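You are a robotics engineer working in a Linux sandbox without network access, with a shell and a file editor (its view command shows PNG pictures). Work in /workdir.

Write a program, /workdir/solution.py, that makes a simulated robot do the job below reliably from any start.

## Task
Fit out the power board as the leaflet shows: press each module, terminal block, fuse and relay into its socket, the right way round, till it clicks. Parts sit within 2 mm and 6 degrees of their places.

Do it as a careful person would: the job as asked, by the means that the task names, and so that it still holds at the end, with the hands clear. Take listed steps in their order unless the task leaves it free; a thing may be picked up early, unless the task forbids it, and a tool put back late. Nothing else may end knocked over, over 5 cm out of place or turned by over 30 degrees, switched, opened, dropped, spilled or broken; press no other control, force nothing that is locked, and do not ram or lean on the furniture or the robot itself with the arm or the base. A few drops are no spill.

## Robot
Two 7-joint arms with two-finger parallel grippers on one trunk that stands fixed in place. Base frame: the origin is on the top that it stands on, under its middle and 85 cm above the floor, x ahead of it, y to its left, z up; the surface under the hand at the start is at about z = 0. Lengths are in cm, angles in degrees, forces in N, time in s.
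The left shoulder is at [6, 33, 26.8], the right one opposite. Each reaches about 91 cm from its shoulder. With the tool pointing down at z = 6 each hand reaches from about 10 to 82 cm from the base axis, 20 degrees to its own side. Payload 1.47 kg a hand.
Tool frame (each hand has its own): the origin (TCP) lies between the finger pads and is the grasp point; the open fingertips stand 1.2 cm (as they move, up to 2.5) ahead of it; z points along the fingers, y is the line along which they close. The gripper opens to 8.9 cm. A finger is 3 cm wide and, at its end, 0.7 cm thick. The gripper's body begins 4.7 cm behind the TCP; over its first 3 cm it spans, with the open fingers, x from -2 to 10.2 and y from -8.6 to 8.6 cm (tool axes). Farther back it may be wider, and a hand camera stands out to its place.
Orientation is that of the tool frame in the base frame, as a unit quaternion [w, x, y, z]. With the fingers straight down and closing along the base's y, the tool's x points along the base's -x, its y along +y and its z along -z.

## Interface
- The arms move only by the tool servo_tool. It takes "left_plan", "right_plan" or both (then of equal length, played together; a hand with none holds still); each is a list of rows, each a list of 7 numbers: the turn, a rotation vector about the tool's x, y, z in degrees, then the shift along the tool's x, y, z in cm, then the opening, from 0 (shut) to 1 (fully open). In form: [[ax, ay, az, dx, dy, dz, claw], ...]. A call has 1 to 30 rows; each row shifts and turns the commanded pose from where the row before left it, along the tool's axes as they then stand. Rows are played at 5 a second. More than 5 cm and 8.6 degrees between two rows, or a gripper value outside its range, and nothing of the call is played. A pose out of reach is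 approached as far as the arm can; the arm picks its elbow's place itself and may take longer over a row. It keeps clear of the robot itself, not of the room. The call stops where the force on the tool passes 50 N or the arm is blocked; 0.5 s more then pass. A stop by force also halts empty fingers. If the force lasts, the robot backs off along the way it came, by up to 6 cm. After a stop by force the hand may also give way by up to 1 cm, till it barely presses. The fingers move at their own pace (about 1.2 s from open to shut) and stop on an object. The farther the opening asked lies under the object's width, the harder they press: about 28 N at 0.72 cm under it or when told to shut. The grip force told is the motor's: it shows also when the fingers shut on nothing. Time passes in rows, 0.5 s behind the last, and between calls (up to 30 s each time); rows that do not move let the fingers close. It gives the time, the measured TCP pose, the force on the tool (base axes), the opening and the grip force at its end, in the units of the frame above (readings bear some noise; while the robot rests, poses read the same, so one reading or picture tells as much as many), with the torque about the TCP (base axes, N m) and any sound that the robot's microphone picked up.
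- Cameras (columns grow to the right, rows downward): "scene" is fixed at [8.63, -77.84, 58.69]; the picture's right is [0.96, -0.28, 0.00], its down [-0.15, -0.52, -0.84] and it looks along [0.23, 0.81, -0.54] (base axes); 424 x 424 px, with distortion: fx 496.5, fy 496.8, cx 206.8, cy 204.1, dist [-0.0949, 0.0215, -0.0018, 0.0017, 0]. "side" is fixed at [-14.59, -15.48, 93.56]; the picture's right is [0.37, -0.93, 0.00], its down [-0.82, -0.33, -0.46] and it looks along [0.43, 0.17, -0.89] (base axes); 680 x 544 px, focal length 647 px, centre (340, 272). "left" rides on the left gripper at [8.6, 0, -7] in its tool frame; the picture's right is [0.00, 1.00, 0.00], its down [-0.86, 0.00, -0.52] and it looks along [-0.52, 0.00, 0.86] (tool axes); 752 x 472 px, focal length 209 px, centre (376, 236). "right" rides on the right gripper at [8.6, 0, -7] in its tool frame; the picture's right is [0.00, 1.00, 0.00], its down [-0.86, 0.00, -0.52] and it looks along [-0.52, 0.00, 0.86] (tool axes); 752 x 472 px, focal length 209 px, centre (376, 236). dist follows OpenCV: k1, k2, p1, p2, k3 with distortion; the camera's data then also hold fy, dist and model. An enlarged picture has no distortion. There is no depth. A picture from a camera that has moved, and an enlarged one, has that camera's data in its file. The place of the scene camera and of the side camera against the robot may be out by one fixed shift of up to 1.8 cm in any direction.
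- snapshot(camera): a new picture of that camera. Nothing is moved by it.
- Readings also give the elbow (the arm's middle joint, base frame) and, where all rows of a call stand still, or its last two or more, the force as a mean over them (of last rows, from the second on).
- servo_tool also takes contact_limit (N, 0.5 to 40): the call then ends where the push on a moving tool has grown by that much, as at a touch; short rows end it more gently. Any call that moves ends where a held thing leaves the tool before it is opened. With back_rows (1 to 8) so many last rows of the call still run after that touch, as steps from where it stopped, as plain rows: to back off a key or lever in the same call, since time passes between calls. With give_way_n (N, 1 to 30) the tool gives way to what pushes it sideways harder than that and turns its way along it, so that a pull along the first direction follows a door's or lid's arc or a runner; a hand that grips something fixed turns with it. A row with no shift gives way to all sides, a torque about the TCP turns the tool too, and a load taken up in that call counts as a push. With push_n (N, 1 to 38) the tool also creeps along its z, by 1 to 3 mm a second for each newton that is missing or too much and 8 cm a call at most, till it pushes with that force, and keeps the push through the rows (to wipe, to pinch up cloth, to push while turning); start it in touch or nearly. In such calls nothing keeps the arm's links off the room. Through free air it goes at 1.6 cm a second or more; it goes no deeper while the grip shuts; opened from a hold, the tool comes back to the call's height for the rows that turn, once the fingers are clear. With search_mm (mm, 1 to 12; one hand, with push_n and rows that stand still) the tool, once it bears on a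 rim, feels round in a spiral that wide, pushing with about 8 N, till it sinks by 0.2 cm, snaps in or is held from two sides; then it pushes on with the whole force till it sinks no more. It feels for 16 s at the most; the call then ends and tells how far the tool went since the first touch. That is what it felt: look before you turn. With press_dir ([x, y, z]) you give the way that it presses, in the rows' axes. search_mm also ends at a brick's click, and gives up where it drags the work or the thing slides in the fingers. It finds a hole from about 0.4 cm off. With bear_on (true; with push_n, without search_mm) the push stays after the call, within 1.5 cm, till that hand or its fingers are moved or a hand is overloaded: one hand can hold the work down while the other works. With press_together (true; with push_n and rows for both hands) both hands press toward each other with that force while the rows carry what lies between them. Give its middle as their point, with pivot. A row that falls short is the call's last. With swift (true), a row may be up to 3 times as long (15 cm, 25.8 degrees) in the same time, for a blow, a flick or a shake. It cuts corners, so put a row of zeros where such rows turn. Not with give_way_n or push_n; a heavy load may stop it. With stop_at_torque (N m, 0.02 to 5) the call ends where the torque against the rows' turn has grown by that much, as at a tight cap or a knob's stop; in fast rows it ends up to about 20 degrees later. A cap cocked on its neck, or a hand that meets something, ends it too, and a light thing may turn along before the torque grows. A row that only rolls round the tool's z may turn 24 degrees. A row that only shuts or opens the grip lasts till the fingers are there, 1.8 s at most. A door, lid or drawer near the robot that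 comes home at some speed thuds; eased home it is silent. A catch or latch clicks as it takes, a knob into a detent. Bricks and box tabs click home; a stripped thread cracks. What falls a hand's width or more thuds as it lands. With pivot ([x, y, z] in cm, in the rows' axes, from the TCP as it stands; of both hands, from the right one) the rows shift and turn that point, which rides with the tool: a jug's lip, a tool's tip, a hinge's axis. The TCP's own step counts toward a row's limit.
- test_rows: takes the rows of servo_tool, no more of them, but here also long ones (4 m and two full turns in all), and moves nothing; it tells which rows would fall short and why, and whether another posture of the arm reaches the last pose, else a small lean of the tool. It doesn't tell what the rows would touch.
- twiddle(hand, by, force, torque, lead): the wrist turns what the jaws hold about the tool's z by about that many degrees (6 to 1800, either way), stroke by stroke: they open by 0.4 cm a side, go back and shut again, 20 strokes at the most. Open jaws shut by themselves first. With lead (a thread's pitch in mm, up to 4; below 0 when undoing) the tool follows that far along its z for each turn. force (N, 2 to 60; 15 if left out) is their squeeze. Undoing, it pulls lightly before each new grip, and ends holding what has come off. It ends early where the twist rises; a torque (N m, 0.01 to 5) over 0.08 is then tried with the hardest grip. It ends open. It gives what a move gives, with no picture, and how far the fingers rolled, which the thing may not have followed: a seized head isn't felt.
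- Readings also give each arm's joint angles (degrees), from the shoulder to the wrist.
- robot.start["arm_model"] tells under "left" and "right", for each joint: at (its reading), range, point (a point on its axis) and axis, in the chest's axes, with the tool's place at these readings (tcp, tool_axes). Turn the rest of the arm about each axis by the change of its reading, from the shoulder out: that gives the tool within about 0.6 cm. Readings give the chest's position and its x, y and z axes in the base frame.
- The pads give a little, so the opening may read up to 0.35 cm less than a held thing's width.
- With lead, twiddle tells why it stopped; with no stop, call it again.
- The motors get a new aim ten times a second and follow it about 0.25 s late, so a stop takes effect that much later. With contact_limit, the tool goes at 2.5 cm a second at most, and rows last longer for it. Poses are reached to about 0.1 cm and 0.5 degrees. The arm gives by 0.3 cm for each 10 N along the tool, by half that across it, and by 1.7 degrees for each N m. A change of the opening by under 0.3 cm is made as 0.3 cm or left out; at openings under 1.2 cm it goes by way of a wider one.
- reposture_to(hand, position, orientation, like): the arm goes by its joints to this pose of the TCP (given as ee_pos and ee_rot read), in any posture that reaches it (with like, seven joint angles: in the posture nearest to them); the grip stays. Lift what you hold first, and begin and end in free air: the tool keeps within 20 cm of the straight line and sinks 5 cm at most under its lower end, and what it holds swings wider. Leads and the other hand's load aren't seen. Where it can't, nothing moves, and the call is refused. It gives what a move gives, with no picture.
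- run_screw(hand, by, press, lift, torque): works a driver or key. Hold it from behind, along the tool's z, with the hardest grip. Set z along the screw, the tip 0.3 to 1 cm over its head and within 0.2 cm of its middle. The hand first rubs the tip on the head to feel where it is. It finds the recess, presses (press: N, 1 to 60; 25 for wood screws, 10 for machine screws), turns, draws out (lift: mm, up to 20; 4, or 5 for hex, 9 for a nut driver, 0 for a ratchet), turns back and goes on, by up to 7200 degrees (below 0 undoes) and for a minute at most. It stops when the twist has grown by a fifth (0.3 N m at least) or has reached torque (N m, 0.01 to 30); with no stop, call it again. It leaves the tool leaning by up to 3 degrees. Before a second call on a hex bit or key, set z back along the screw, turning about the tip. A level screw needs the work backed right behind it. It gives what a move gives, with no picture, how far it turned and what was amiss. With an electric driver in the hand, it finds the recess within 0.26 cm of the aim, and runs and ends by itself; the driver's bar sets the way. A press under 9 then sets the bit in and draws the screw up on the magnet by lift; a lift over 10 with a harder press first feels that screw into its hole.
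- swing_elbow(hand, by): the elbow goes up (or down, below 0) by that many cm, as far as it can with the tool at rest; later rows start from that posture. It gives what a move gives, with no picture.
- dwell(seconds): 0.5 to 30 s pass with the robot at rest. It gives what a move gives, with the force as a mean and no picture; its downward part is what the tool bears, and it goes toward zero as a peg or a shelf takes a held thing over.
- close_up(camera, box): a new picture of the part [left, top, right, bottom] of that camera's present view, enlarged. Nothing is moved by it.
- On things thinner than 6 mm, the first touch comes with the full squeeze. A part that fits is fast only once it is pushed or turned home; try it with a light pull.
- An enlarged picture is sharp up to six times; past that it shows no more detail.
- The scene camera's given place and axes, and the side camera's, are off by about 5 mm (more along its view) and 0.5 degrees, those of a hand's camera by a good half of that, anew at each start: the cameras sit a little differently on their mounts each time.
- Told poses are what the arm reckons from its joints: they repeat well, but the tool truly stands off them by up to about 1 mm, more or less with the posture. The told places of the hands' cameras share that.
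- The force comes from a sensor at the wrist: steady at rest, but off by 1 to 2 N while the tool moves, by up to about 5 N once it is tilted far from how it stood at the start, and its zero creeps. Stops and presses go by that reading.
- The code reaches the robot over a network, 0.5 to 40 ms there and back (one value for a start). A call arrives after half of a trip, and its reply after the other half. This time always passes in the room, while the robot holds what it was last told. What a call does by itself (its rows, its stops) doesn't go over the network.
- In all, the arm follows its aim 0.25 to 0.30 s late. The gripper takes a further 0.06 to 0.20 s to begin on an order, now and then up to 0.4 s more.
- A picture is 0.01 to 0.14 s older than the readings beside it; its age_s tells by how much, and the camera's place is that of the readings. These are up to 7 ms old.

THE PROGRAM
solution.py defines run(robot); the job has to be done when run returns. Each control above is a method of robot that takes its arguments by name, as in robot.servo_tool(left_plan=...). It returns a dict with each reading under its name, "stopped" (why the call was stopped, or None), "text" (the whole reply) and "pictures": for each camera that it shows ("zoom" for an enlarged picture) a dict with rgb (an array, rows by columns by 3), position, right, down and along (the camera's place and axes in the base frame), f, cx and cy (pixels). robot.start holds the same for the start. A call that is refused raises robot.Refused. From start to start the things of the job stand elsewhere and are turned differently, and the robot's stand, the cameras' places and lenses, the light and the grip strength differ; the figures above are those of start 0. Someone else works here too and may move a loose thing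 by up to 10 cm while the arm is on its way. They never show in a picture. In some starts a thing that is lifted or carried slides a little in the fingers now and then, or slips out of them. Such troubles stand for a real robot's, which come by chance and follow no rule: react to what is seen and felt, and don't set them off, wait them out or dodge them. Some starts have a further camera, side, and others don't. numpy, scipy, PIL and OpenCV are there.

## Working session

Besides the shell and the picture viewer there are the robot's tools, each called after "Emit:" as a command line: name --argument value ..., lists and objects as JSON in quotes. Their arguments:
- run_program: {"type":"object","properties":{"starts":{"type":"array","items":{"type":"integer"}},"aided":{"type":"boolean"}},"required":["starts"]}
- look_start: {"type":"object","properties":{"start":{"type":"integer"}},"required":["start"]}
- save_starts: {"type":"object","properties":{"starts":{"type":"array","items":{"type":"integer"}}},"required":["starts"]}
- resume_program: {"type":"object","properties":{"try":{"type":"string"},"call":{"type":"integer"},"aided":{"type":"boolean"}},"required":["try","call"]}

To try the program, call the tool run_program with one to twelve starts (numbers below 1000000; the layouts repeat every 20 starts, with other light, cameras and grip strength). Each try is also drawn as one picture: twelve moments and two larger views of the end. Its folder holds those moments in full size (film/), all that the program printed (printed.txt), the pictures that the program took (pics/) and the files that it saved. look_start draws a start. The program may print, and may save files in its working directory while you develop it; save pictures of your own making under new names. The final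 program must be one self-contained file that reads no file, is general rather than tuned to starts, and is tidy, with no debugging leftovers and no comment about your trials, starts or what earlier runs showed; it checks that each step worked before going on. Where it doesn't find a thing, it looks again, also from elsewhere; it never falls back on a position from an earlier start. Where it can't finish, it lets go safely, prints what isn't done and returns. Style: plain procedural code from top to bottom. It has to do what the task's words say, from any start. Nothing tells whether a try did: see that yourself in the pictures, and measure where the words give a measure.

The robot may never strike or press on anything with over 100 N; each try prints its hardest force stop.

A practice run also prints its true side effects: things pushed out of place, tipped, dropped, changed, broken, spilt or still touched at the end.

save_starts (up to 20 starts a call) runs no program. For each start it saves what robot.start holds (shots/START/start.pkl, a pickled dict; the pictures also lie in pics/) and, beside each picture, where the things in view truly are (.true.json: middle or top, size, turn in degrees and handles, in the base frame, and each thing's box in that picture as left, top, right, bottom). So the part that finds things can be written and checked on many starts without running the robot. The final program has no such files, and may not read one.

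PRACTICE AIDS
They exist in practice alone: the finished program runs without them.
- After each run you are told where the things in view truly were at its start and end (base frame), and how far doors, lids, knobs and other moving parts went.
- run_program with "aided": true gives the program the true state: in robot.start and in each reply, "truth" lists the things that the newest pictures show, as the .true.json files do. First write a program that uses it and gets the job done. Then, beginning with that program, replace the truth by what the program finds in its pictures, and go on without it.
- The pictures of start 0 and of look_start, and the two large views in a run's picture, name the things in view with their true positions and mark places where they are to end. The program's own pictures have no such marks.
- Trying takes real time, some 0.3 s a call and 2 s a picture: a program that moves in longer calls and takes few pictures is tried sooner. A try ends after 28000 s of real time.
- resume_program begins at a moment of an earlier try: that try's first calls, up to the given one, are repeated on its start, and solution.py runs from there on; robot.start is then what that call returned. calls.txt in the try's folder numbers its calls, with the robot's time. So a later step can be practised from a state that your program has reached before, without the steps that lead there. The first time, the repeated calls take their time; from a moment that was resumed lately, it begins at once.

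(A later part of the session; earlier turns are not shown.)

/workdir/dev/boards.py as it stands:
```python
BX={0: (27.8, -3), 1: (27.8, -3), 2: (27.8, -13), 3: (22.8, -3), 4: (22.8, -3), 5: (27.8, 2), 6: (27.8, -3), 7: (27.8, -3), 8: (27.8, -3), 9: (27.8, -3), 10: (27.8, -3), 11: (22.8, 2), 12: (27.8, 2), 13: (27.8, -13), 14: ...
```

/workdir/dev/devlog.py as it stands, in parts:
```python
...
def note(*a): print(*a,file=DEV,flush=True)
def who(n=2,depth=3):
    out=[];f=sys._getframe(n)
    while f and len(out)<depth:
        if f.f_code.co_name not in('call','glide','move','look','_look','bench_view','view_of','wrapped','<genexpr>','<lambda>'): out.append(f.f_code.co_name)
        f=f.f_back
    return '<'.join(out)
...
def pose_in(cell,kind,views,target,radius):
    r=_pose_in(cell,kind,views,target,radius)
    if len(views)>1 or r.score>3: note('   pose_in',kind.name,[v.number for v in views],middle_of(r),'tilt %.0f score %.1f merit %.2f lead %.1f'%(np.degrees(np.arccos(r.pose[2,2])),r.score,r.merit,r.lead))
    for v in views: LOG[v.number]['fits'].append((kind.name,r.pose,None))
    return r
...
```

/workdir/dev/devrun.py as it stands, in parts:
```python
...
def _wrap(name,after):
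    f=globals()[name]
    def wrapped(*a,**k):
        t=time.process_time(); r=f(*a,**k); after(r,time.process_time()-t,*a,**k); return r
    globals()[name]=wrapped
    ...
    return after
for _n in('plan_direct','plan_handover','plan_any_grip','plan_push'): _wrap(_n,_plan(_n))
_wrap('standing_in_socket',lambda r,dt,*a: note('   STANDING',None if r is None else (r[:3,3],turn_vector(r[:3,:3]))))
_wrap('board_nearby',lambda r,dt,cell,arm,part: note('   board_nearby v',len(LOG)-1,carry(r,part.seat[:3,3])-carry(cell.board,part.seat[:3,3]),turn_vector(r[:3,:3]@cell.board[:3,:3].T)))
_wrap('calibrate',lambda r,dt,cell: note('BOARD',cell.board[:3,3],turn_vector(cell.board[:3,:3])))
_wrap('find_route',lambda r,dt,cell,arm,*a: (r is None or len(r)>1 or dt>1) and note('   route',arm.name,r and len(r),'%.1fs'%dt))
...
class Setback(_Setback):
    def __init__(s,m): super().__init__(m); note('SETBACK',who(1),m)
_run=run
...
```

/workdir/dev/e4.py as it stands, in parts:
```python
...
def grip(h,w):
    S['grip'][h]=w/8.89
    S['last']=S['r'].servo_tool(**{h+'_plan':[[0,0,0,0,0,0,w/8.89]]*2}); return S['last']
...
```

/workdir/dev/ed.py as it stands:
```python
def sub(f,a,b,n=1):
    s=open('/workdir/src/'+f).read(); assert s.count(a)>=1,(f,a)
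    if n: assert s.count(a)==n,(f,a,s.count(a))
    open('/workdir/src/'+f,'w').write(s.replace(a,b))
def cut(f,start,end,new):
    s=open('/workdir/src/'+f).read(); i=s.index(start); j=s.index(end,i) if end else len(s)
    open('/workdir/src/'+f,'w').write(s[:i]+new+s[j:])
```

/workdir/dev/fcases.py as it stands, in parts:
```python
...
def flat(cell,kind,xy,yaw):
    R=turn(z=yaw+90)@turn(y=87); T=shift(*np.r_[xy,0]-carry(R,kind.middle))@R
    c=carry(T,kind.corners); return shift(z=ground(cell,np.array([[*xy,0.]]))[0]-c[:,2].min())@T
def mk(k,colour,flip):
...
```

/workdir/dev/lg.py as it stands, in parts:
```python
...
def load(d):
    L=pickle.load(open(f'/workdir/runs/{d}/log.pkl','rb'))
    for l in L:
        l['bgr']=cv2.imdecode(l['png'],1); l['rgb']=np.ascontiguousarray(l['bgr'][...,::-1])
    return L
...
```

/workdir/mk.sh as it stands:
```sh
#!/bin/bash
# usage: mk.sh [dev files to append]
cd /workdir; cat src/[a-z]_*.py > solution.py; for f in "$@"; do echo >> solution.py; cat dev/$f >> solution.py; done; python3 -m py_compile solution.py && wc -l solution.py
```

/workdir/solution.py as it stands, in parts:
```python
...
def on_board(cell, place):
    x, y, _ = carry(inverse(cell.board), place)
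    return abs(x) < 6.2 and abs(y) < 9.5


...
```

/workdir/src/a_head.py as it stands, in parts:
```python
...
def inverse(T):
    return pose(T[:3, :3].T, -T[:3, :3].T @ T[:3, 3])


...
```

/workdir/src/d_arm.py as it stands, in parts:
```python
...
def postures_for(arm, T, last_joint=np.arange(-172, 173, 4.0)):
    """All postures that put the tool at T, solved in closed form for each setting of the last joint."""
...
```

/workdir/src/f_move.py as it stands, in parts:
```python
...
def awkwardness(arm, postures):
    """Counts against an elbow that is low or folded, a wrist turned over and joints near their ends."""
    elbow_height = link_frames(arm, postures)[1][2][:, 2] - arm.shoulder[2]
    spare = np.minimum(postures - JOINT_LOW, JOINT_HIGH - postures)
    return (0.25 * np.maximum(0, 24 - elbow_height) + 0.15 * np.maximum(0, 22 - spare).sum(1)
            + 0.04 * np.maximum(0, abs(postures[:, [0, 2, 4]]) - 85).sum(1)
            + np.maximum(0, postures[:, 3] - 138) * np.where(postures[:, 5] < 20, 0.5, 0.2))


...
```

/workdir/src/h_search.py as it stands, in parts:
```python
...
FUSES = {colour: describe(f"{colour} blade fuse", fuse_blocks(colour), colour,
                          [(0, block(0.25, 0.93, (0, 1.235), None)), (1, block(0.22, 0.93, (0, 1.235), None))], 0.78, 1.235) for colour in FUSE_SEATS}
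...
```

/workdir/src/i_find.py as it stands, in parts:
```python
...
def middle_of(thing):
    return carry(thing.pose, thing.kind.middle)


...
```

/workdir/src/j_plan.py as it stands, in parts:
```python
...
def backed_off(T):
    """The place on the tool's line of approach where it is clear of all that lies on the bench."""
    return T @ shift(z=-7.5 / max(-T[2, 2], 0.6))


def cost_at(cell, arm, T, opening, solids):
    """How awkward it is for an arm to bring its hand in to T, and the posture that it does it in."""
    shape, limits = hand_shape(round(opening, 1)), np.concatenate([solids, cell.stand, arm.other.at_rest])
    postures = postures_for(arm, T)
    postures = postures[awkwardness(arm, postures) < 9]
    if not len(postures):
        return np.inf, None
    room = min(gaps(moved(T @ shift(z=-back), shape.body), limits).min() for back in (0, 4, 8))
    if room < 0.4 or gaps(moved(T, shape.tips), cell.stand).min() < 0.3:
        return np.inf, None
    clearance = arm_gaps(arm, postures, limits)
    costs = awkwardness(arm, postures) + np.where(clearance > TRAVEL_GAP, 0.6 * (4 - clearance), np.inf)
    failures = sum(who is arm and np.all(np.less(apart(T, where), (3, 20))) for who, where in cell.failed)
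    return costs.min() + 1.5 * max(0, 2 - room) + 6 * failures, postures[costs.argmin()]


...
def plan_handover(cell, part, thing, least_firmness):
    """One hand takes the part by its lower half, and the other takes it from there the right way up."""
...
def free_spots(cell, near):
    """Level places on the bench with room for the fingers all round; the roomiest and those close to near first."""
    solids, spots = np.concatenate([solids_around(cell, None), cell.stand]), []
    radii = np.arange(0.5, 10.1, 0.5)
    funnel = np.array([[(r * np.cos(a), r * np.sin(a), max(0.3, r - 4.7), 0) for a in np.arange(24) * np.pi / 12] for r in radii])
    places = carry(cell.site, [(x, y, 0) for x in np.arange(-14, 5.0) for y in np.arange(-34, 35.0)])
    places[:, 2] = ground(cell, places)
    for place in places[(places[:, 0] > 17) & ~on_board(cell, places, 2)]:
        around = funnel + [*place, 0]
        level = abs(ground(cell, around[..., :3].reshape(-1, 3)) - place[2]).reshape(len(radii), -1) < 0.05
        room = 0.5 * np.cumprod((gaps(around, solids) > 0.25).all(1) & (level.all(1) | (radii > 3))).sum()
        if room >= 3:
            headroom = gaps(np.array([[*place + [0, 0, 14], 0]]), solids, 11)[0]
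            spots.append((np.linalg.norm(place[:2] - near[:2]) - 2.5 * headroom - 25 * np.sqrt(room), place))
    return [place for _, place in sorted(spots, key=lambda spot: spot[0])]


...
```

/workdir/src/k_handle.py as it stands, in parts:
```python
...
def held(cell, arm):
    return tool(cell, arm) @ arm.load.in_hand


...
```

```bash
cd /workdir && python3 - <<'E'
exec(open('/workdir/dev/ed.py').read())
sub('f_move.py','an elbow that is low or folded,','an elbow that is low, folded or stretched,')
sub('f_move.py','''            + np.maximum(0, postures[:, 3] - 138)''','''            + 0.2 * np.maximum(0, 60 - postures[:, 3]) + np.maximum(0, postures[:, 3] - 138)''')
sub('j_plan.py','''    if not len(postures):
        return np.inf, None
    room''','''    if not len(postures) or not len(postures_for(arm, backed_off(T))):
        return np.inf, None
    room''')
s=open('dev/devlog.py').read()
s=s.replace("'plan_any_grip','plan_push'","'plan_pinch'").replace("_wrap('calibrate'","_wrap('right_way_round',lambda r,dt,*a: r or note('   WRONG WAY'))\n_wrap('try_socket',lambda r,dt,cell,arm,kind,seat,aside: note('   TRY aside',aside,'clicked',r,'height %.2f'%(inverse(seat)@held(cell,arm))[2,3],'home z %.2f'%(seat@inverse(arm.load.in_hand))[2,3]))\n_wrap('calibrate'")
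s=s.replace("if len(views)>1 or r.score>3:","if len(views)>1 or r.score>2:").replace("note('SETBACK',who(1),m)","note('SETBACK',who(2),m)")
open('dev/devlog.py','w').write(s)
E
cd dev; cat > t_put.py <<'E'
# after a put-down in one of the free spots, is there a hand-over?
from fcases import *
def job(a):
    k,colour=a
    cell,me,part=mk(k,colour,0)
    if me is None or plan_handover(cell,part,me,0.2): return None
    cell.loose=[o for o in cell.loose if o is not me]; out=[]
    for place in free_spots(cell,middle_of(me))[:30:5][:2]:
        s=''
        for yaw in range(0,360,45):
            t=Record(kind=me.kind,pose=flat(cell,me.kind,place[:2],yaw),score=9); cell.loose.append(t)
            p=plan_handover(cell,part,t,0.1); cell.loose.pop()
            s+='-' if p is None else str(int(p.grip.firmness*10))
        out.append(f'{(place-cell.board[:3,3])[:2].round(0)} {s}')
    return out
if __name__=='__main__':
    C=[(k,c) for k in range(20) for c in FUSES]
    for (k,c),r in zip(C,Pool(2).imap(job,C)):
        if r: print(k,BX[k],c,*r,flush=True)
E
export OMP_NUM_THREADS=1 OPENBLAS_NUM_THREADS=1; time timeout 560 python3 t_put.py
```

```text
0 (27.8, -3) blue [ -2. -16.] 22222222 [ -4. -17.] 22222222
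1 (27.8, -3) red [ -2. -16.] 22222222 [ -2. -17.] 22222222
2 (27.8, -13) blue [ -2. -16.] 22222222 [  0. -16.] 22222222
3 (22.8, -3) blue [ -5. -17.] 12222211 [ -1. -16.] 22222222
3 (22.8, -3) yellow [-3. 30.] 22-22112 [ 0. 30.] 22-222-2
4 (22.8, -3) red [ 2. 21.] 22222222 [ 1. 21.] 22222222
4 (22.8, -3) blue [ -2. -16.] 22222222 [  0. -16.] 22222222
4 (22.8, -3) yellow [ 2. 21.] 22222222 [-3. 31.] 22-22-12
5 (27.8, 2) yellow [ 2. 21.] 22222222 [ 1. 20.] 22222222
7 (27.8, -3) yellow [ 2. 20.] 22122222 [ 4. 21.] 22222221
8 (27.8, -3) red [ 2. 21.] 22222222 [ 4. 21.] 22222222
10 (27.8, -3) red [ -2. -16.] 22222222 [ -2. -17.] 22222222
10 (27.8, -3) yellow [-7. 30.] 22222222 [ 1. 21.] 2-2--222
11 (22.8, 2) red [ 4. 21.] 22222222 [ 4. 20.] 22222222
11 (22.8, 2) blue [ -2. -16.] 22222222 [ -4. -17.] 22222222
11 (22.8, 2) yellow [ 4. 21.] 22222222 [ 4. 20.] 22222222
12 (27.8, 2) blue [ -2. -16.] 22222222 [  0. -16.] 22222222
14 (27.8, -3) red [ -2. -16.] 22222222 [ -5. -17.] 22222222
14 (27.8, -3) yellow [-6. 30.] 22222222 [-2. 30.] 22-22222
15 (27.8, -3) yellow [-7. 30.] 22222222 [ -5. -17.] 22222222
16 (27.8, -3) yellow [-10.  31.] 122----- [-6. 30.] 22222222
18 (22.8, -8) blue [ -2. -16.] 22222222 [ -2. -17.] 22222222
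19 (22.8, -8) blue [ 2. 21.] 22222222 [  0. -16.] 22222222
19 (22.8, -8) yellow [ 2. 21.] 22222222 [ 3. 21.] 22222222
real	5m44.612s
user	10m46.558s
sys	0m6.483s
```

```bash
cd /workdir && python3 - <<'E'
exec(open('/workdir/dev/ed.py').read())
sub('j_plan.py','''    for place in places[(places[:, 0] > 17) & ~on_board(cell, places, 2)]:''','''    for place in places[(places[:, 0] > 17) & ~on_board(cell, places, 2) & (np.linalg.norm((places - near)[:, :2], axis=1) > 4)]:''')
E
./mk.sh devlog.py devrun.py && python3 -m pyflakes solution.py 2>/dev/null | head
```

```text
2058 solution.py
```

Emit:
run_program --starts '[62,63,64,67]' --aided true

```text
start 62: the program crashed; ended at 0 s after 0 calls; force stops 0; side effects: none; picture: runs/019_start62/film.png
truly, at the start (base frame, cm): plug-in relay middle [27.1, 18.6, 1.8], turned 125.0 degrees; plug-in relay middle [30.7, 2.7, 2.7], turned -57.0 degrees; red blade fuse middle [23.0, 4.8, 2.2], turned -90.0 degrees; blue blade fuse middle [17.5, 0.2, 0.2], turned 154.0 degrees; yellow blade fuse middle [18.8, 13.1, 0.2], turned -171.0 degrees; small terminal block middle [17.3, -27.1, 1.0], turned 107.0 degrees; large terminal block middle [23.0, -27.8, 1.9], turned -85.0 degrees; driver module middle [33.4, -33.4, 1.9], turned -175.0 degrees; controller module middle [31.2, -27.8, 1.6], turned -96.0 degrees; power board leaflet middle [47.9, -12.1, 13.3], turned -90.0 degrees; fifth-lowest-row seventh-from-left drawer middle [66.8, -24.9, 26.2], slid to 0.0 (shut 0.0, open 11.8); fifth-lowest-row sixth-from-left drawer middle [66.8, -19.0, 26.2], slid to 0.0 (shut 0.0, open 11.8); nuts drawer middle [66.8, -24.9, 30.7], slid to 0.0 (shut 0.0, open 11.8); bolts drawer middle [66.8, -19.0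, 30.7], slid to 0.0 (shut 0.0, open 11.8); fourth-lowest-row seventh-from-left drawer middle [66.8, -24.9, 21.7], slid to 0.0 (shut 0.0, open 11.8); fourth-lowest-row sixth-from-left drawer middle [66.8, -19.0, 21.7], slid to 0.0 (shut 0.0, open 11.8)
truly, at the end (base frame, cm): plug-in relay middle [27.1, 18.6, 1.8], turned 125.0 degrees; plug-in relay middle [30.7, 2.7, 2.7], turned -57.0 degrees; red blade fuse middle [23.0, 4.8, 2.2], turned -90.0 degrees; blue blade fuse middle [17.5, 0.2, 0.2], turned 154.0 degrees; yellow blade fuse middle [18.8, 13.1, 0.2], turned -171.0 degrees; small terminal block middle [17.3, -27.1, 1.0], turned 107.0 degrees; large terminal block middle [23.0, -27.8, 1.9], turned -85.0 degrees; driver module middle [33.4, -33.4, 1.9], turned -175.0 degrees; controller module middle [31.2, -27.8, 1.6], turned -96.0 degrees; power board leaflet middle [47.9, -12.1, 13.3], turned -90.0 degrees; fifth-lowest-row seventh-from-left drawer middle [66.8, -24.9, 26.2], slid to 0.0 (shut 0.0, open 11.8); fifth-lowest-row sixth-from-left drawer middle [66.8, -19.0, 26.2], slid to 0.0 (shut 0.0, open 11.8); nuts drawer middle [66.8, -24.9, 30.7], slid to 0.0 (shut 0.0, open 11.8); bolts drawer middle [66.8, -19.0, 30.7], slid to 0.0 (shut 0.0, open 11.8); fourth-lowest-row seventh-from-left drawer middle [66.8, -24.9, 21.7], slid to 0.0 (shut 0.0, open 11.8); fourth-lowest-row sixth-from-left drawer middle [66.8, -19.0, 21.7], slid to 0.0 (shut 0.0, open 11.8)
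truly, parts that move: fifth-lowest-row seventh-from-left drawer slides from 0 (shut) to 118 (open) mm: 0 at the start, 0 to 0 on the way, 0 at the end; fifth-lowest-row sixth-from-left drawer slides from 0 (shut) to 118 (open) mm: 0 at the start, 0 to 0 on the way, 0 at the end; nuts drawer slides from 0 (shut) to 118 (open) mm: 0 at the start, 0 to 0 on the way, 0 at the end; bolts drawer slides from 0 (shut) to 118 (open) mm: 0 at the start, 0 to 0 on the way, 0 at the end; fourth-lowest-row seventh-from-left drawer slides from 0 (shut) to 118 (open) mm: 0 at the start, 0 to 0 on the way, 0 at the end; fourth-lowest-row sixth-from-left drawer slides from 0 (shut) to 118 (open) mm: 0 at the start, 0 to 0 on the way, 0 at the end
Traceback (most recent call last):
  File "solution.py", line 2043, in <module>
    for _n in('plan_direct','plan_handover','plan_any_grip','plan_push'): _wrap(_n,_plan(_n))
                                                                          ~~~~~^^^^^^^^^^^^^^
  File "solution.py", line 2033, in _wrap
    f=globals()[name]
      ~~~~~~~~~^^^^^^
KeyError: 'plan_any_grip'

start 63: the program crashed; ended at 0 s after 0 calls; force stops 0; side effects: none; picture: runs/019_start63/film.png
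truly, at the start (base frame, cm): plug-in relay middle [29.8, 18.2, 2.7], turned 108.0 degrees; plug-in relay middle [27.7, 10.5, 2.7], turned -175.0 degrees; red blade fuse middle [20.1, 12.8, 1.1], turned 61.0 degrees; blue blade fuse middle [5.1, 7.3, 0.2], turned -39.0 degrees; yellow blade fuse middle [17.5, 24.1, 0.2], turned -91.0 degrees; small terminal block middle [9.8, -19.6, 1.0], turned 26.0 degrees; large terminal block middle [20.5, -17.0, 1.9], turned 154.0 degrees; driver module middle [27.3, -32.7, 1.0], turned 5.0 degrees; controller module middle [26.2, -17.8, 1.6], turned -96.0 degrees; long relay middle [57.9, 14.9, 26.3], turned -82.0 degrees; relays drawer middle [61.9, 20.8, 30.7], slid to 0.0 (shut 0.0, open 11.8); boards drawer middle [61.8, 17.9, 35.0], slid to 0.0 (shut 0.0, open 11.8); fifth-lowest-row far-left drawer middle [61.9, 20.8, 26.2], slid to 0.0 (shut 0.0, open 11.8); small capacitor middle [62.0, 20.8, 26.1], turned -90.0 degrees; terminals drawer middle [61.9, 14.9, 30.7], slid to 0.0 (shut 0.0, open 11.8); micro servo middle [60.8, 20.8, 21.1], turned -98.0 degrees
truly, at the end (base frame, cm): plug-in relay middle [29.8, 18.2, 2.7], turned 108.0 degrees; plug-in relay middle [27.7, 10.5, 2.7], turned -175.0 degrees; red blade fuse middle [20.1, 12.8, 1.1], turned 61.0 degrees; blue blade fuse middle [5.1, 7.3, 0.2], turned -39.0 degrees; yellow blade fuse middle [17.5, 24.1, 0.2], turned -91.0 degrees; small terminal block middle [9.8, -19.6, 1.0], turned 26.0 degrees; large terminal block middle [20.5, -17.0, 1.9], turned 154.0 degrees; driver module middle [27.3, -32.7, 1.0], turned 5.0 degrees; controller module middle [26.2, -17.8, 1.6], turned -96.0 degrees; long relay middle [57.9, 14.9, 26.3], turned -82.0 degrees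; relays drawer middle [61.9, 20.8, 30.7], slid to 0.0 (shut 0.0, open 11.8); boards drawer middle [61.8, 17.9, 35.0], slid to 0.0 (shut 0.0, open 11.8); fifth-lowest-row far-left drawer middle [61.9, 20.8, 26.2], slid to 0.0 (shut 0.0, open 11.8); small capacitor middle [62.0, 20.8, 26.1], turned -90.0 degrees; terminals drawer middle [61.9, 14.9, 30.7], slid to 0.0 (shut 0.0, open 11.8); micro servo middle [60.8, 20.8, 21.1], turned -98.0 degrees
truly, parts that move: relays drawer slides from 0 (shut) to 118 (open) mm: 0 at the start, 0 to 0 on the way, 0 at the end; boards drawer slides from 0 (shut) to 118 (open) mm: 0 at the start, 0 to 0 on the way, 0 at the end; fifth-lowest-row far-left drawer slides from 0 (shut) to 118 (open) mm: 0 at the start, 0 to 0 on the way, 0 at the end; terminals drawer slides from 0 (shut) to 118 (open) mm: 0 at the start, 0 to 0 on the way, 0 at the end
Traceback (most recent call last):
  File "solution.py", line 2043, in <module>
    for _n in('plan_direct','plan_handover','plan_any_grip','plan_push'): _wrap(_n,_plan(_n))
                                                                          ~~~~~^^^^^^^^^^^^^^
  File "solution.py", line 2033, in _wrap
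    f=globals()[name]
      ~~~~~~~~~^^^^^^
KeyError: 'plan_any_grip'

start 64: the program crashed; ended at 0 s after 0 calls; force stops 0; side effects: none; picture: runs/019_start64/film.png
truly, at the start (base frame, cm): plug-in relay middle [28.8, 26.5, 1.4], turned -143.0 degrees; plug-in relay middle [26.4, 11.4, 2.7], turned 0.0 degrees; red blade fuse middle [20.5, 15.2, 1.1], turned -16.0 degrees; blue blade fuse middle [11.5, 7.7, 0.2], turned 38.0 degrees; yellow blade fuse middle [14.2, 23.9, 0.2], turned -118.0 degrees; small terminal block middle [12.3, -14.0, 1.0], turned 140.0 degrees; large terminal block middle [18.0, -17.8, 1.9], turned -85.0 degrees; driver module middle [30.3, -21.6, 1.9], turned -154.0 degrees; controller module middle [26.2, -17.8, 1.6], turned -96.0 degrees; fifth-lowest-row seventh-from-left drawer middle [61.9, -14.9, 26.2], slid to 0.0 (shut 0.0, open 11.8); fourth-lowest-row seventh-from-left drawer middle [61.9, -14.9, 21.7], slid to 0.0 (shut 0.0, open 11.8); fifth-lowest-row sixth-from-left drawer middle [61.9, -9.0, 26.2], slid to 0.0 (shut 0.0, open 11.8); fifth-lowest-row far-right drawer middle [61.4, -20.9, 26.2], slid to 0.4 (shut 0.0, open 11.8); fourth-lowest-row sixth-from-left drawer middle [61.9, -9.0, 21.7], slid to 0.0 (shut 0.0, open 11.8); tied wire coil middle [62.0, -9.0, 21.0], turned -90.0 degrees; bolts drawer middle [61.9, -9.0, 30.7], slid to 0.0 (shut 0.0, open 11.8)
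truly, at the end (base frame, cm): plug-in relay middle [28.8, 26.5, 1.4], turned -143.0 degrees; plug-in relay middle [26.4, 11.4, 2.7], turned 0.0 degrees; red blade fuse middle [20.5, 15.2, 1.1], turned -16.0 degrees; blue blade fuse middle [11.5, 7.7, 0.2], turned 38.0 degrees; yellow blade fuse middle [14.2, 23.9, 0.2], turned -118.0 degrees; small terminal block middle [12.3, -14.0, 1.0], turned 140.0 degrees; large terminal block middle [18.0, -17.8, 1.9], turned -85.0 degrees; driver module middle [30.3, -21.6, 1.9], turned -154.0 degrees; controller module middle [26.2, -17.8, 1.6], turned -96.0 degrees; fifth-lowest-row seventh-from-left drawer middle [61.9, -14.9, 26.2], slid to 0.0 (shut 0.0, open 11.8); fourth-lowest-row seventh-from-left drawer middle [61.9, -14.9, 21.7], slid to 0.0 (shut 0.0, open 11.8); fifth-lowest-row sixth-from-left drawer middle [61.9, -9.0, 26.2], slid to 0.0 (shut 0.0, open 11.8); fifth-lowest-row far-right drawer middle [61.4, -20.9, 26.2], slid to 0.4 (shut 0.0, open 11.8); fourth-lowest-row sixth-from-left drawer middle [61.9, -9.0, 21.7], slid to 0.0 (shut 0.0, open 11.8); tied wire coil middle [62.0, -9.0, 21.0], turned -90.0 degrees; bolts drawer middle [61.9, -9.0, 30.7], slid to 0.0 (shut 0.0, open 11.8)
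truly, parts that move: fifth-lowest-row seventh-from-left drawer slides from 0 (shut) to 118 (open) mm: 0 at the start, 0 to 0 on the way, 0 at the end; fourth-lowest-row seventh-from-left drawer slides from 0 (shut) to 118 (open) mm: 0 at the start, 0 to 0 on the way, 0 at the end; fifth-lowest-row sixth-from-left drawer slides from 0 (shut) to 118 (open) mm: 0 at the start, 0 to 0 on the way, 0 at the end; fifth-lowest-row far-right drawer slides from 0 (shut) to 118 (open) mm: 4 at the start, 4 to 4 on the way, 4 at the end; fourth-lowest-row sixth-from-left drawer slides from 0 (shut) to 118 (open) mm: 0 at the start, 0 to 0 on the way, 0 at the end; bolts drawer slides from 0 (shut) to 118 (open) mm: 0 at the start, 0 to 0 on the way, 0 at the end
Traceback (most recent call last):
  File "solution.py", line 2043, in <module>
    for _n in('plan_direct','plan_handover','plan_any_grip','plan_push'): _wrap(_n,_plan(_n))
                                                                          ~~~~~^^^^^^^^^^^^^^
  File "solution.py", line 2033, in _wrap
    f=globals()[name]
      ~~~~~~~~~^^^^^^
KeyError: 'plan_any_grip'

start 67: the program crashed; ended at 0 s after 0 calls; force stops 0; side effects: none; picture: runs/019_start67/film.png
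truly, at the start (base frame, cm): plug-in relay middle [38.1, 26.3, 1.4], turned 123.0 degrees; plug-in relay middle [32.5, 11.8, 2.7], turned -45.0 degrees; red blade fuse middle [17.6, 14.7, 0.6], turned 142.0 degrees; blue blade fuse middle [23.0, 10.6, 2.2], turned -90.0 degrees; yellow blade fuse middle [24.9, 17.5, 1.1], turned 2.0 degrees; small terminal block middle [17.5, -21.4, 1.0], turned -11.0 degrees; large terminal block middle [19.8, -17.3, 1.9], turned -85.0 degrees; driver module middle [35.3, -33.4, 1.0], turned -146.0 degrees; controller module middle [32.7, -18.1, 1.6], turned 143.0 degrees; power board leaflet middle [47.8, -3.0, 13.3], turned -90.0 degrees; fifth-lowest-row seventh-from-left drawer middle [66.9, -14.9, 26.2], slid to 0.0 (shut 0.0, open 11.8); fourth-lowest-row seventh-from-left drawer middle [66.9, -14.9, 21.7], slid to 0.0 (shut 0.0, open 11.8); fifth-lowest-row sixth-from-left drawer middle [66.9, -9.0, 26.2], slid to 0.0 (shut 0.0, open 11.8); fourth-lowest-row sixth-from-left drawer middle [66.9, -9.0, 21.7], slid to 0.0 (shut 0.0, open 11.8); nuts drawer middle [66.9, -14.9, 30.7], slid to 0.0 (shut 0.0, open 11.8); fifth-lowest-row far-right drawer middle [66.4, -20.9, 26.2], slid to 0.4 (shut 0.0, open 11.8)
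truly, at the end (base frame, cm): plug-in relay middle [38.1, 26.3, 1.4], turned 123.0 degrees; plug-in relay middle [32.5, 11.8, 2.7], turned -45.0 degrees; red blade fuse middle [17.6, 14.7, 0.6], turned 142.0 degrees; blue blade fuse middle [23.0, 10.6, 2.2], turned -90.0 degrees; yellow blade fuse middle [24.9, 17.5, 1.1], turned 2.0 degrees; small terminal block middle [17.5, -21.4, 1.0], turned -11.0 degrees; large terminal block middle [19.8, -17.3, 1.9], turned -85.0 degrees; driver module middle [35.3, -33.4, 1.0], turned -146.0 degrees; controller module middle [32.7, -18.1, 1.6], turned 143.0 degrees; power board leaflet middle [47.8, -3.0, 13.3], turned -90.0 degrees; fifth-lowest-row seventh-from-left drawer middle [66.9, -14.9, 26.2], slid to 0.0 (shut 0.0, open 11.8); fourth-lowest-row seventh-from-left drawer middle [66.9, -14.9, 21.7], slid to 0.0 (shut 0.0, open 11.8); fifth-lowest-row sixth-from-left drawer middle [66.9, -9.0, 26.2], slid to 0.0 (shut 0.0, open 11.8); fourth-lowest-row sixth-from-left drawer middle [66.9, -9.0, 21.7], slid to 0.0 (shut 0.0, open 11.8); nuts drawer middle [66.9, -14.9, 30.7], slid to 0.0 (shut 0.0, open 11.8); fifth-lowest-row far-right drawer middle [66.4, -20.9, 26.2], slid to 0.4 (shut 0.0, open 11.8)
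truly, parts that move: fifth-lowest-row seventh-from-left drawer slides from 0 (shut) to 118 (open) mm: 0 at the start, 0 to 0 on the way, 0 at the end; fourth-lowest-row seventh-from-left drawer slides from 0 (shut) to 118 (open) mm: 0 at the start, 0 to 0 on the way, 0 at the end; fifth-lowest-row sixth-from-left drawer slides from 0 (shut) to 118 (open) mm: 0 at the start, 0 to 0 on the way, 0 at the end; fourth-lowest-row sixth-from-left drawer slides from 0 (shut) to 118 (open) mm: 0 at the start, 0 to 0 on the way, 0 at the end; nuts drawer slides from 0 (shut) to 118 (open) mm: 0 at the start, 0 to 0 on the way, 0 at the end; fifth-lowest-row far-right drawer slides from 0 (shut) to 118 (open) mm: 4 at the start, 4 to 4 on the way, 4 at the end
Traceback (most recent call last):
  File "solution.py", line 2043, in <module>
    for _n in('plan_direct','plan_handover','plan_any_grip','plan_push'): _wrap(_n,_plan(_n))
                                                                          ~~~~~^^^^^^^^^^^^^^
  File "solution.py", line 2033, in _wrap
    f=globals()[name]
      ~~~~~~~~~^^^^^^
KeyError: 'plan_any_grip'
```

```bash
cd /workdir && python3 - <<'E'
s=open('dev/devrun.py').read()
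s=s.replace("'plan_any_grip','plan_push'","'plan_pinch'").replace("_wrap('calibrate'","_wrap('right_way_round',lambda r,dt,*a: r or note('   WRONG WAY'))\n_wrap('try_socket',lambda r,dt,cell,arm,kind,seat,aside: note('   TRY aside',aside,'clicked',r,'height %.2f'%(inverse(seat)@held(cell,arm))[2,3],'home z %.2f'%(seat@inverse(arm.load.in_hand))[2,3]))\n_wrap('calibrate'")
s=s.replace("note('SETBACK',who(1),m)","note('SETBACK',who(2),m)")
open('dev/devrun.py','w').write(s)
E
cat >> mk.sh <<'E'
mkdir -p /tmp/imp && cd /tmp/imp && python3 -c "import runpy; runpy.run_path('/workdir/solution.py'); print('imports')" && python3 /workdir/dev/names.py
E
cat > dev/names.py <<'E'
# undefined or unused global names in solution.py
import ast,builtins,symtable
src=open('/workdir/solution.py').read(); top=symtable.symtable(src,'s','exec')
defined={s.get_name() for s in top.get_symbols() if s.is_assigned() or s.is_imported() or s.is_namespace()}
used=set()
def walk(t):
    for s in t.get_symbols():
        if s.is_referenced() and (t is top or s.is_global()): used.add(s.get_name())
        if t is not top and t.get_type()=='function' and s.is_local() and not s.is_referenced() and not s.get_name().startswith(('_','.')) and not any(s.get_name() in [x.get_name() for x in c.get_symbols()] for c in t.get_children()): print('unused local',t.get_name(),s.get_name())
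    for c in t.get_children(): walk(c)
walk(top)
print('undefined:',used-defined-set(dir(builtins)),'unused:',defined-used-{'run'})
E
./mk.sh; ./mk.sh devlog.py devrun.py | grep -v "unused local"
```

```text
1974 solution.py
imports
unused local fit_pose model
unused local arm_balls axes
unused local arm_balls origins
unused local visit worst
unused local board_in green
unused local board_in pattern
unused local fitted_covers board
unused local board_sightings axes
unused local describe b
unused local edge_evidence dx
unused local edge_evidence dy
unused local evidence_about disc
unused local scan upright
unused local solids_around thing
unused local seats_of cell
unused local plan_meeting both
unused local plan_handover least_firmness
unused local free_spots r
unused local plan_pinch x
unused local plan_pinch firmness
unused local right_way_round lens
unused local press_from_above solids
undefined: set() unused: {'fuse_blocks', 'terminal_blocks', 'inner', 'edge_colour'}
2060 solution.py
imports
undefined: set() unused: {'inner', 'terminal_blocks', 'edge_colour', 'fuse_blocks'}
```

Emit:
run_program --starts '[62,63,64,67]' --aided true

```text
start 62: the program ran to its end; ended at 949 s after 712 calls; force stops 0; side effects: none; picture: runs/020_start62/film.png
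truly, at the start (base frame, cm): plug-in relay middle [27.1, 18.6, 1.8], turned 125.0 degrees; plug-in relay middle [30.7, 2.7, 2.7], turned -57.0 degrees; red blade fuse middle [23.0, 4.8, 2.2], turned -90.0 degrees; blue blade fuse middle [17.5, 0.2, 0.2], turned 154.0 degrees; yellow blade fuse middle [18.8, 13.1, 0.2], turned -171.0 degrees; small terminal block middle [17.3, -27.1, 1.0], turned 107.0 degrees; large terminal block middle [23.0, -27.8, 1.9], turned -85.0 degrees; driver module middle [33.4, -33.4, 1.9], turned -175.0 degrees; controller module middle [31.2, -27.8, 1.6], turned -96.0 degrees; power board leaflet middle [47.9, -12.1, 13.3], turned -90.0 degrees; fifth-lowest-row seventh-from-left drawer middle [66.8, -24.9, 26.2], slid to 0.0 (shut 0.0, open 11.8); fifth-lowest-row sixth-from-left drawer middle [66.8, -19.0, 26.2], slid to 0.0 (shut 0.0, open 11.8); nuts drawer middle [66.8, -24.9, 30.7], slid to 0.0 (shut 0.0, open 11.8); bolts drawer middle [66.8, -19.0, 30.7], slid to 0.0 (shut 0.0, open 11.8); fourth-lowest-row seventh-from-left drawer middle [66.8, -24.9, 21.7], slid to 0.0 (shut 0.0, open 11.8); fourth-lowest-row sixth-from-left drawer middle [66.8, -19.0, 21.7], slid to 0.0 (shut 0.0, open 11.8)
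truly, at the end (base frame, cm): plug-in relay middle [31.2, -11.5, 4.1], turned -90.0 degrees; plug-in relay middle [31.2, -6.4, 4.1], turned -90.0 degrees; red blade fuse middle [27.0, -6.0, 3.2], turned -90.0 degrees; blue blade fuse middle [27.0, -9.3, 3.2], turned 90.0 degrees; yellow blade fuse middle [27.0, -12.5, 3.2], turned -90.0 degrees; small terminal block middle [23.4, -7.5, 3.2], turned -90.0 degrees; large terminal block middle [23.4, -14.3, 3.2], turned -90.0 degrees; driver module middle [31.0, -16.0, 3.3], turned -90.0 degrees; controller module middle [29.2, -20.2, 3.0], turned -90.0 degrees; alcohol dispenser dish middle [25.0, 65.0, 10.0], slid to -0.0 (shut 0.0, open 0.7); alcohol dispenser middle [25.0, 65.0, 4.4], turned -90.0 degrees; jumper wire middle [26.9, 52.9, 0.2], turned -15.0 degrees; jumper wire middle [22.9, 50.1, 0.2], turned -55.0 degrees; practice board middle [27.0, 44.0, 0.8], turned -86.0 degrees; three-way terminal block middle [32.8, 46.5, 0.7], turned -62.0 degrees; servo horn middle [29.9, 32.8, 7.1], turned to -0.0 degrees (shut -92.0, open 92.0)
truly, parts that move: fifth-lowest-row seventh-from-left drawer slides from 0 (shut) to 118 (open) mm: 0 at the start, 0 to 0 on the way, 0 at the end; fifth-lowest-row sixth-from-left drawer slides from 0 (shut) to 118 (open) mm: 0 at the start, 0 to 0 on the way, 0 at the end; nuts drawer slides from 0 (shut) to 118 (open) mm: 0 at the start, 0 to 0 on the way, 0 at the end; bolts drawer slides from 0 (shut) to 118 (open) mm: 0 at the start, 0 to 0 on the way, 0 at the end; fourth-lowest-row seventh-from-left drawer slides from 0 (shut) to 118 (open) mm: 0 at the start, 0 to 0 on the way, 0 at the end; fourth-lowest-row sixth-from-left drawer slides from 0 (shut) to 118 (open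) mm: 0 at the start, 0 to 0 on the way, 0 at the end; proto drawer slides from 0 (shut) to 118 (open) mm: 0 at the start, 0 to 0 on the way, 0 at the end; fifth-lowest-row far-right drawer slides from 0 (shut) to 118 (open) mm: 4 at the start, 4 to 4 on the way, 4 at the end
Setback with the large terminal block: the large terminal block is no longer where it was
Setback with the blue blade fuse: the right hand finds no place to put the blue blade fuse down
the right hand finds no place to put the blue blade fuse down
the right hand finds no place to put the blue blade fuse down
Setback with the blue blade fuse: the left arm was stopped on its way: stopped (left hand): the held thing left the tool; the commanded pose is now the measured one
Setback with the blue blade fuse: the blue blade fuse did not come squarely between the fingers
All parts are in their sockets.
t 948.7 calls 712

start 63: the program ran to its end; ended at 953 s after 762 calls; force stops 0; side effects: none; picture: runs/020_start63/film.png
truly, at the start (base frame, cm): plug-in relay middle [29.8, 18.2, 2.7], turned 108.0 degrees; plug-in relay middle [27.7, 10.5, 2.7], turned -175.0 degrees; red blade fuse middle [20.1, 12.8, 1.1], turned 61.0 degrees; blue blade fuse middle [5.1, 7.3, 0.2], turned -39.0 degrees; yellow blade fuse middle [17.5, 24.1, 0.2], turned -91.0 degrees; small terminal block middle [9.8, -19.6, 1.0], turned 26.0 degrees; large terminal block middle [20.5, -17.0, 1.9], turned 154.0 degrees; driver module middle [27.3, -32.7, 1.0], turned 5.0 degrees; controller module middle [26.2, -17.8, 1.6], turned -96.0 degrees; long relay middle [57.9, 14.9, 26.3], turned -82.0 degrees; relays drawer middle [61.9, 20.8, 30.7], slid to 0.0 (shut 0.0, open 11.8); boards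 drawer middle [61.8, 17.9, 35.0], slid to 0.0 (shut 0.0, open 11.8); fifth-lowest-row far-left drawer middle [61.9, 20.8, 26.2], slid to 0.0 (shut 0.0, open 11.8); small capacitor middle [62.0, 20.8, 26.1], turned -90.0 degrees; terminals drawer middle [61.9, 14.9, 30.7], slid to 0.0 (shut 0.0, open 11.8); micro servo middle [60.8, 20.8, 21.1], turned -98.0 degrees
truly, at the end (base frame, cm): plug-in relay middle [26.3, -1.3, 4.1], turned -90.0 degrees; plug-in relay middle [26.3, 3.7, 4.1], turned -90.0 degrees; red blade fuse middle [22.1, 4.0, 3.3], turned -90.0 degrees; blue blade fuse middle [22.1, 0.9, 3.3], turned -90.0 degrees; yellow blade fuse middle [22.1, -2.3, 3.3], turned 90.0 degrees; small terminal block middle [18.5, 2.7, 3.2], turned -90.0 degrees; large terminal block middle [18.5, -4.1, 3.2], turned -90.0 degrees; driver module middle [26.1, -5.9, 3.3], turned -90.0 degrees; controller module middle [24.3, -10.1, 3.0], turned -90.0 degrees; servo horn middle [24.9, 42.8, 7.1], turned to -0.0 degrees (shut -92.0, open 92.0); three-way terminal block middle [27.8, 56.5, 0.7], turned -62.0 degrees; practice board middle [22.0, 54.0, 0.8], turned -86.0 degrees; servo angle dial middle [19.1, 43.8, 3.9], turned to -0.0 degrees (shut -90.0, open 90.0); jumper wire middle [22.0, 62.9, 0.2], turned -15.0 degrees; battery pack middle [24.1, 36.2, 4.6], turned -90.0 degrees; servo tester switch middle [18.7, 39.4, 3.2], turned to -12.0 degrees (shut -12.0, open 12.0)
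truly, parts that move: relays drawer slides from 0 (shut) to 118 (open) mm: 0 at the start, 0 to 0 on the way, 0 at the end; boards drawer slides from 0 (shut) to 118 (open) mm: 0 at the start, 0 to 0 on the way, 0 at the end; fifth-lowest-row far-left drawer slides from 0 (shut) to 118 (open) mm: 0 at the start, 0 to 0 on the way, 0 at the end; terminals drawer slides from 0 (shut) to 118 (open) mm: 0 at the start, 0 to 0 on the way, 0 at the end; bolts drawer slides from 0 (shut) to 118 (open) mm: 0 at the start, 0 to 0 on the way, 0 at the end; batteries drawer slides from 0 (shut) to 118 (open) mm: 0 at the start, 0 to 0 on the way, 0 at the end; nuts drawer slides from 0 (shut) to 118 (open) mm: 0 at the start, 0 to 0 on the way, 0 at the end; servos drawer slides from 0 (shut) to 118 (open) mm: 0 at the start, 0 to 0 on the way, 0 at the end
Setback with the small terminal block: the small terminal block is no longer where it was
All parts are in their sockets.
t 953.3 calls 762

start 64: the program ran to its end; ended at 67 s after 57 calls; force stops 0; side effects: none; picture: runs/020_start64/film.png
truly, at the start (base frame, cm): plug-in relay middle [28.8, 26.5, 1.4], turned -143.0 degrees; plug-in relay middle [26.4, 11.4, 2.7], turned 0.0 degrees; red blade fuse middle [20.5, 15.2, 1.1], turned -16.0 degrees; blue blade fuse middle [11.5, 7.7, 0.2], turned 38.0 degrees; yellow blade fuse middle [14.2, 23.9, 0.2], turned -118.0 degrees; small terminal block middle [12.3, -14.0, 1.0], turned 140.0 degrees; large terminal block middle [18.0, -17.8, 1.9], turned -85.0 degrees; driver module middle [30.3, -21.6, 1.9], turned -154.0 degrees; controller module middle [26.2, -17.8, 1.6], turned -96.0 degrees; fifth-lowest-row seventh-from-left drawer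 middle [61.9, -14.9, 26.2], slid to 0.0 (shut 0.0, open 11.8); fourth-lowest-row seventh-from-left drawer middle [61.9, -14.9, 21.7], slid to 0.0 (shut 0.0, open 11.8); fifth-lowest-row sixth-from-left drawer middle [61.9, -9.0, 26.2], slid to 0.0 (shut 0.0, open 11.8); fifth-lowest-row far-right drawer middle [61.4, -20.9, 26.2], slid to 0.4 (shut 0.0, open 11.8); fourth-lowest-row sixth-from-left drawer middle [61.9, -9.0, 21.7], slid to 0.0 (shut 0.0, open 11.8); tied wire coil middle [62.0, -9.0, 21.0], turned -90.0 degrees; bolts drawer middle [61.9, -9.0, 30.7], slid to 0.0 (shut 0.0, open 11.8)
truly, at the end (base frame, cm): plug-in relay middle [28.8, 26.5, 1.4], turned -143.0 degrees; plug-in relay middle [26.4, 11.4, 2.7], turned 0.0 degrees; red blade fuse middle [20.5, 15.2, 1.1], turned -16.0 degrees; blue blade fuse middle [11.5, 7.7, 0.2], turned 38.0 degrees; yellow blade fuse middle [14.2, 23.9, 0.2], turned -118.0 degrees; small terminal block middle [12.3, -14.0, 1.0], turned 140.0 degrees; large terminal block middle [18.0, -17.8, 1.9], turned -85.0 degrees; driver module middle [30.3, -21.6, 1.9], turned -154.0 degrees; controller module middle [26.2, -17.8, 1.6], turned -96.0 degrees; alcohol dispenser dish middle [20.0, 75.0, 10.0], slid to -0.0 (shut 0.0, open 0.7); servo horn middle [24.9, 42.8, 7.1], turned to -0.0 degrees (shut -92.0, open 92.0); three-way terminal block middle [27.8, 56.5, 0.7], turned -62.0 degrees; practice board middle [22.0, 54.0, 0.8], turned -86.0 degrees; jumper wire middle [22.0, 62.9, 0.2], turned -15.0 degrees; servo angle dial middle [19.1, 43.8, 3.9], turned to -0.0 degrees (shut -90.0, open 90.0); alcohol dispenser middle [20.0, 75.0, 4.4], turned -90.0 degrees
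truly, parts that move: fifth-lowest-row seventh-from-left drawer slides from 0 (shut) to 118 (open) mm: 0 at the start, 0 to 0 on the way, 0 at the end; fourth-lowest-row seventh-from-left drawer slides from 0 (shut) to 118 (open) mm: 0 at the start, 0 to 0 on the way, 0 at the end; fifth-lowest-row sixth-from-left drawer slides from 0 (shut) to 118 (open) mm: 0 at the start, 0 to 0 on the way, 0 at the end; fifth-lowest-row far-right drawer slides from 0 (shut) to 118 (open) mm: 4 at the start, 4 to 4 on the way, 4 at the end; fourth-lowest-row sixth-from-left drawer slides from 0 (shut) to 118 (open) mm: 0 at the start, 0 to 0 on the way, 0 at the end; bolts drawer slides from 0 (shut) to 118 (open) mm: 0 at the start, 0 to 0 on the way, 0 at the end; motors drawer slides from 0 (shut) to 118 (open) mm: 0 at the start, 0 to 0 on the way, 0 at the end; batteries drawer slides from 0 (shut) to 118 (open) mm: 0 at the start, 0 to 0 on the way, 0 at the end
Setback while looking over the bench: the right camera does not get a clear look at the board
Setback while looking over the bench: the right camera does not get a clear look at the board
Setback while looking over the bench: the right camera does not get a clear look at the board
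Not done: controller module, driver module, large terminal block, small terminal block, red blade fuse, blue blade fuse, yellow blade fuse, plug-in relay, plug-in relay
t 67.5 calls 57

start 67: the program ran to its end; ended at 1408 s after 1009 calls; force stops 0; side effects: none; picture: runs/020_start67/film.png
truly, at the start (base frame, cm): plug-in relay middle [38.1, 26.3, 1.4], turned 123.0 degrees; plug-in relay middle [32.5, 11.8, 2.7], turned -45.0 degrees; red blade fuse middle [17.6, 14.7, 0.6], turned 142.0 degrees; blue blade fuse middle [23.0, 10.6, 2.2], turned -90.0 degrees; yellow blade fuse middle [24.9, 17.5, 1.1], turned 2.0 degrees; small terminal block middle [17.5, -21.4, 1.0], turned -11.0 degrees; large terminal block middle [19.8, -17.3, 1.9], turned -85.0 degrees; driver module middle [35.3, -33.4, 1.0], turned -146.0 degrees; controller module middle [32.7, -18.1, 1.6], turned 143.0 degrees; power board leaflet middle [47.8, -3.0, 13.3], turned -90.0 degrees; fifth-lowest-row seventh-from-left drawer middle [66.9, -14.9, 26.2], slid to 0.0 (shut 0.0, open 11.8); fourth-lowest-row seventh-from-left drawer middle [66.9, -14.9, 21.7], slid to 0.0 (shut 0.0, open 11.8); fifth-lowest-row sixth-from-left drawer middle [66.9, -9.0, 26.2], slid to 0.0 (shut 0.0, open 11.8); fourth-lowest-row sixth-from-left drawer middle [66.9, -9.0, 21.7], slid to 0.0 (shut 0.0, open 11.8); nuts drawer middle [66.9, -14.9, 30.7], slid to 0.0 (shut 0.0, open 11.8); fifth-lowest-row far-right drawer middle [66.4, -20.9, 26.2], slid to 0.4 (shut 0.0, open 11.8)
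truly, at the end (base frame, cm): plug-in relay middle [31.3, -1.4, 4.1], turned -90.0 degrees; plug-in relay middle [31.3, 3.6, 4.1], turned -90.0 degrees; red blade fuse middle [27.1, 4.0, 3.2], turned 90.0 degrees; blue blade fuse middle [27.1, 0.8, 3.2], turned -90.0 degrees; yellow blade fuse middle [27.1, -2.4, 3.3], turned 90.0 degrees; small terminal block middle [23.5, 2.6, 3.2], turned -90.0 degrees; large terminal block middle [23.5, -4.2, 3.2], turned -90.0 degrees; driver module middle [31.1, -6.0, 3.3], turned -90.0 degrees; controller module middle [29.3, -10.2, 3.1], turned -90.0 degrees; servo horn middle [29.9, 42.8, 7.1], turned to -0.0 degrees (shut -92.0, open 92.0); practice board middle [27.0, 54.0, 0.8], turned -86.0 degrees; three-way terminal block middle [32.8, 56.5, 0.7], turned -62.0 degrees; servo angle dial middle [24.1, 43.8, 3.9], turned to -0.0 degrees (shut -90.0, open 90.0); jumper wire middle [27.0, 62.9, 0.2], turned -15.0 degrees; jumper wire middle [22.9, 60.1, 0.2], turned -55.0 degrees; alcohol dispenser middle [25.0, 75.0, 4.4], turned -90.0 degrees
truly, parts that move: fifth-lowest-row seventh-from-left drawer slides from 0 (shut) to 118 (open) mm: 0 at the start, 0 to 0 on the way, 0 at the end; fourth-lowest-row seventh-from-left drawer slides from 0 (shut) to 118 (open) mm: 0 at the start, 0 to 0 on the way, 0 at the end; fifth-lowest-row sixth-from-left drawer slides from 0 (shut) to 118 (open) mm: 0 at the start, 0 to 0 on the way, 0 at the end; fourth-lowest-row sixth-from-left drawer slides from 0 (shut) to 118 (open) mm: 0 at the start, 0 to 0 on the way, 0 at the end; nuts drawer slides from 0 (shut) to 118 (open) mm: 0 at the start, 0 to 0 on the way, 0 at the end; fifth-lowest-row far-right drawer slides from 0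 (shut) to 118 (open) mm: 4 at the start, 4 to 4 on the way, 4 at the end; bolts drawer slides from 0 (shut) to 118 (open) mm: 0 at the start, 0 to 0 on the way, 0 at the end; proto drawer slides from 0 (shut) to 118 (open) mm: 0 at the start, 0 to 0 on the way, 0 at the end
Setback with the controller module: the left hand did not get where it was sent: stopped in row 3 (left hand): the held thing left the tool; the commanded pose is now the measured one
Setback with the controller module: the left arm was stopped on its way: stopped (left hand): the held thing left the tool; the commanded pose is now the measured one
Setback with the controller module: the left arm was stopped on its way: stopped (left hand): the held thing left the tool; the commanded pose is now the measured one
Setback with the controller module: the controller module is no longer where it was
Setback with the controller module: the left hand did not get where it was sent: stopped in row 3 (left hand): the held thing left the tool; the commanded pose is now the measured one
Setback with the driver module: the left arm finds no way to meet the other
Setback with the small terminal block: the left arm was stopped on its way: stopped (left hand): the held thing left the tool; the commanded pose is now the measured one
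Setback with the red blade fuse: the right arm was stopped on its way: stopped (right hand): the held thing left the tool; the commanded pose is now the measured one
Setback with the yellow blade fuse: the fingers met something on their way to the yellow blade fuse
All parts are in their sockets.
t 1408.0 calls 1009
```

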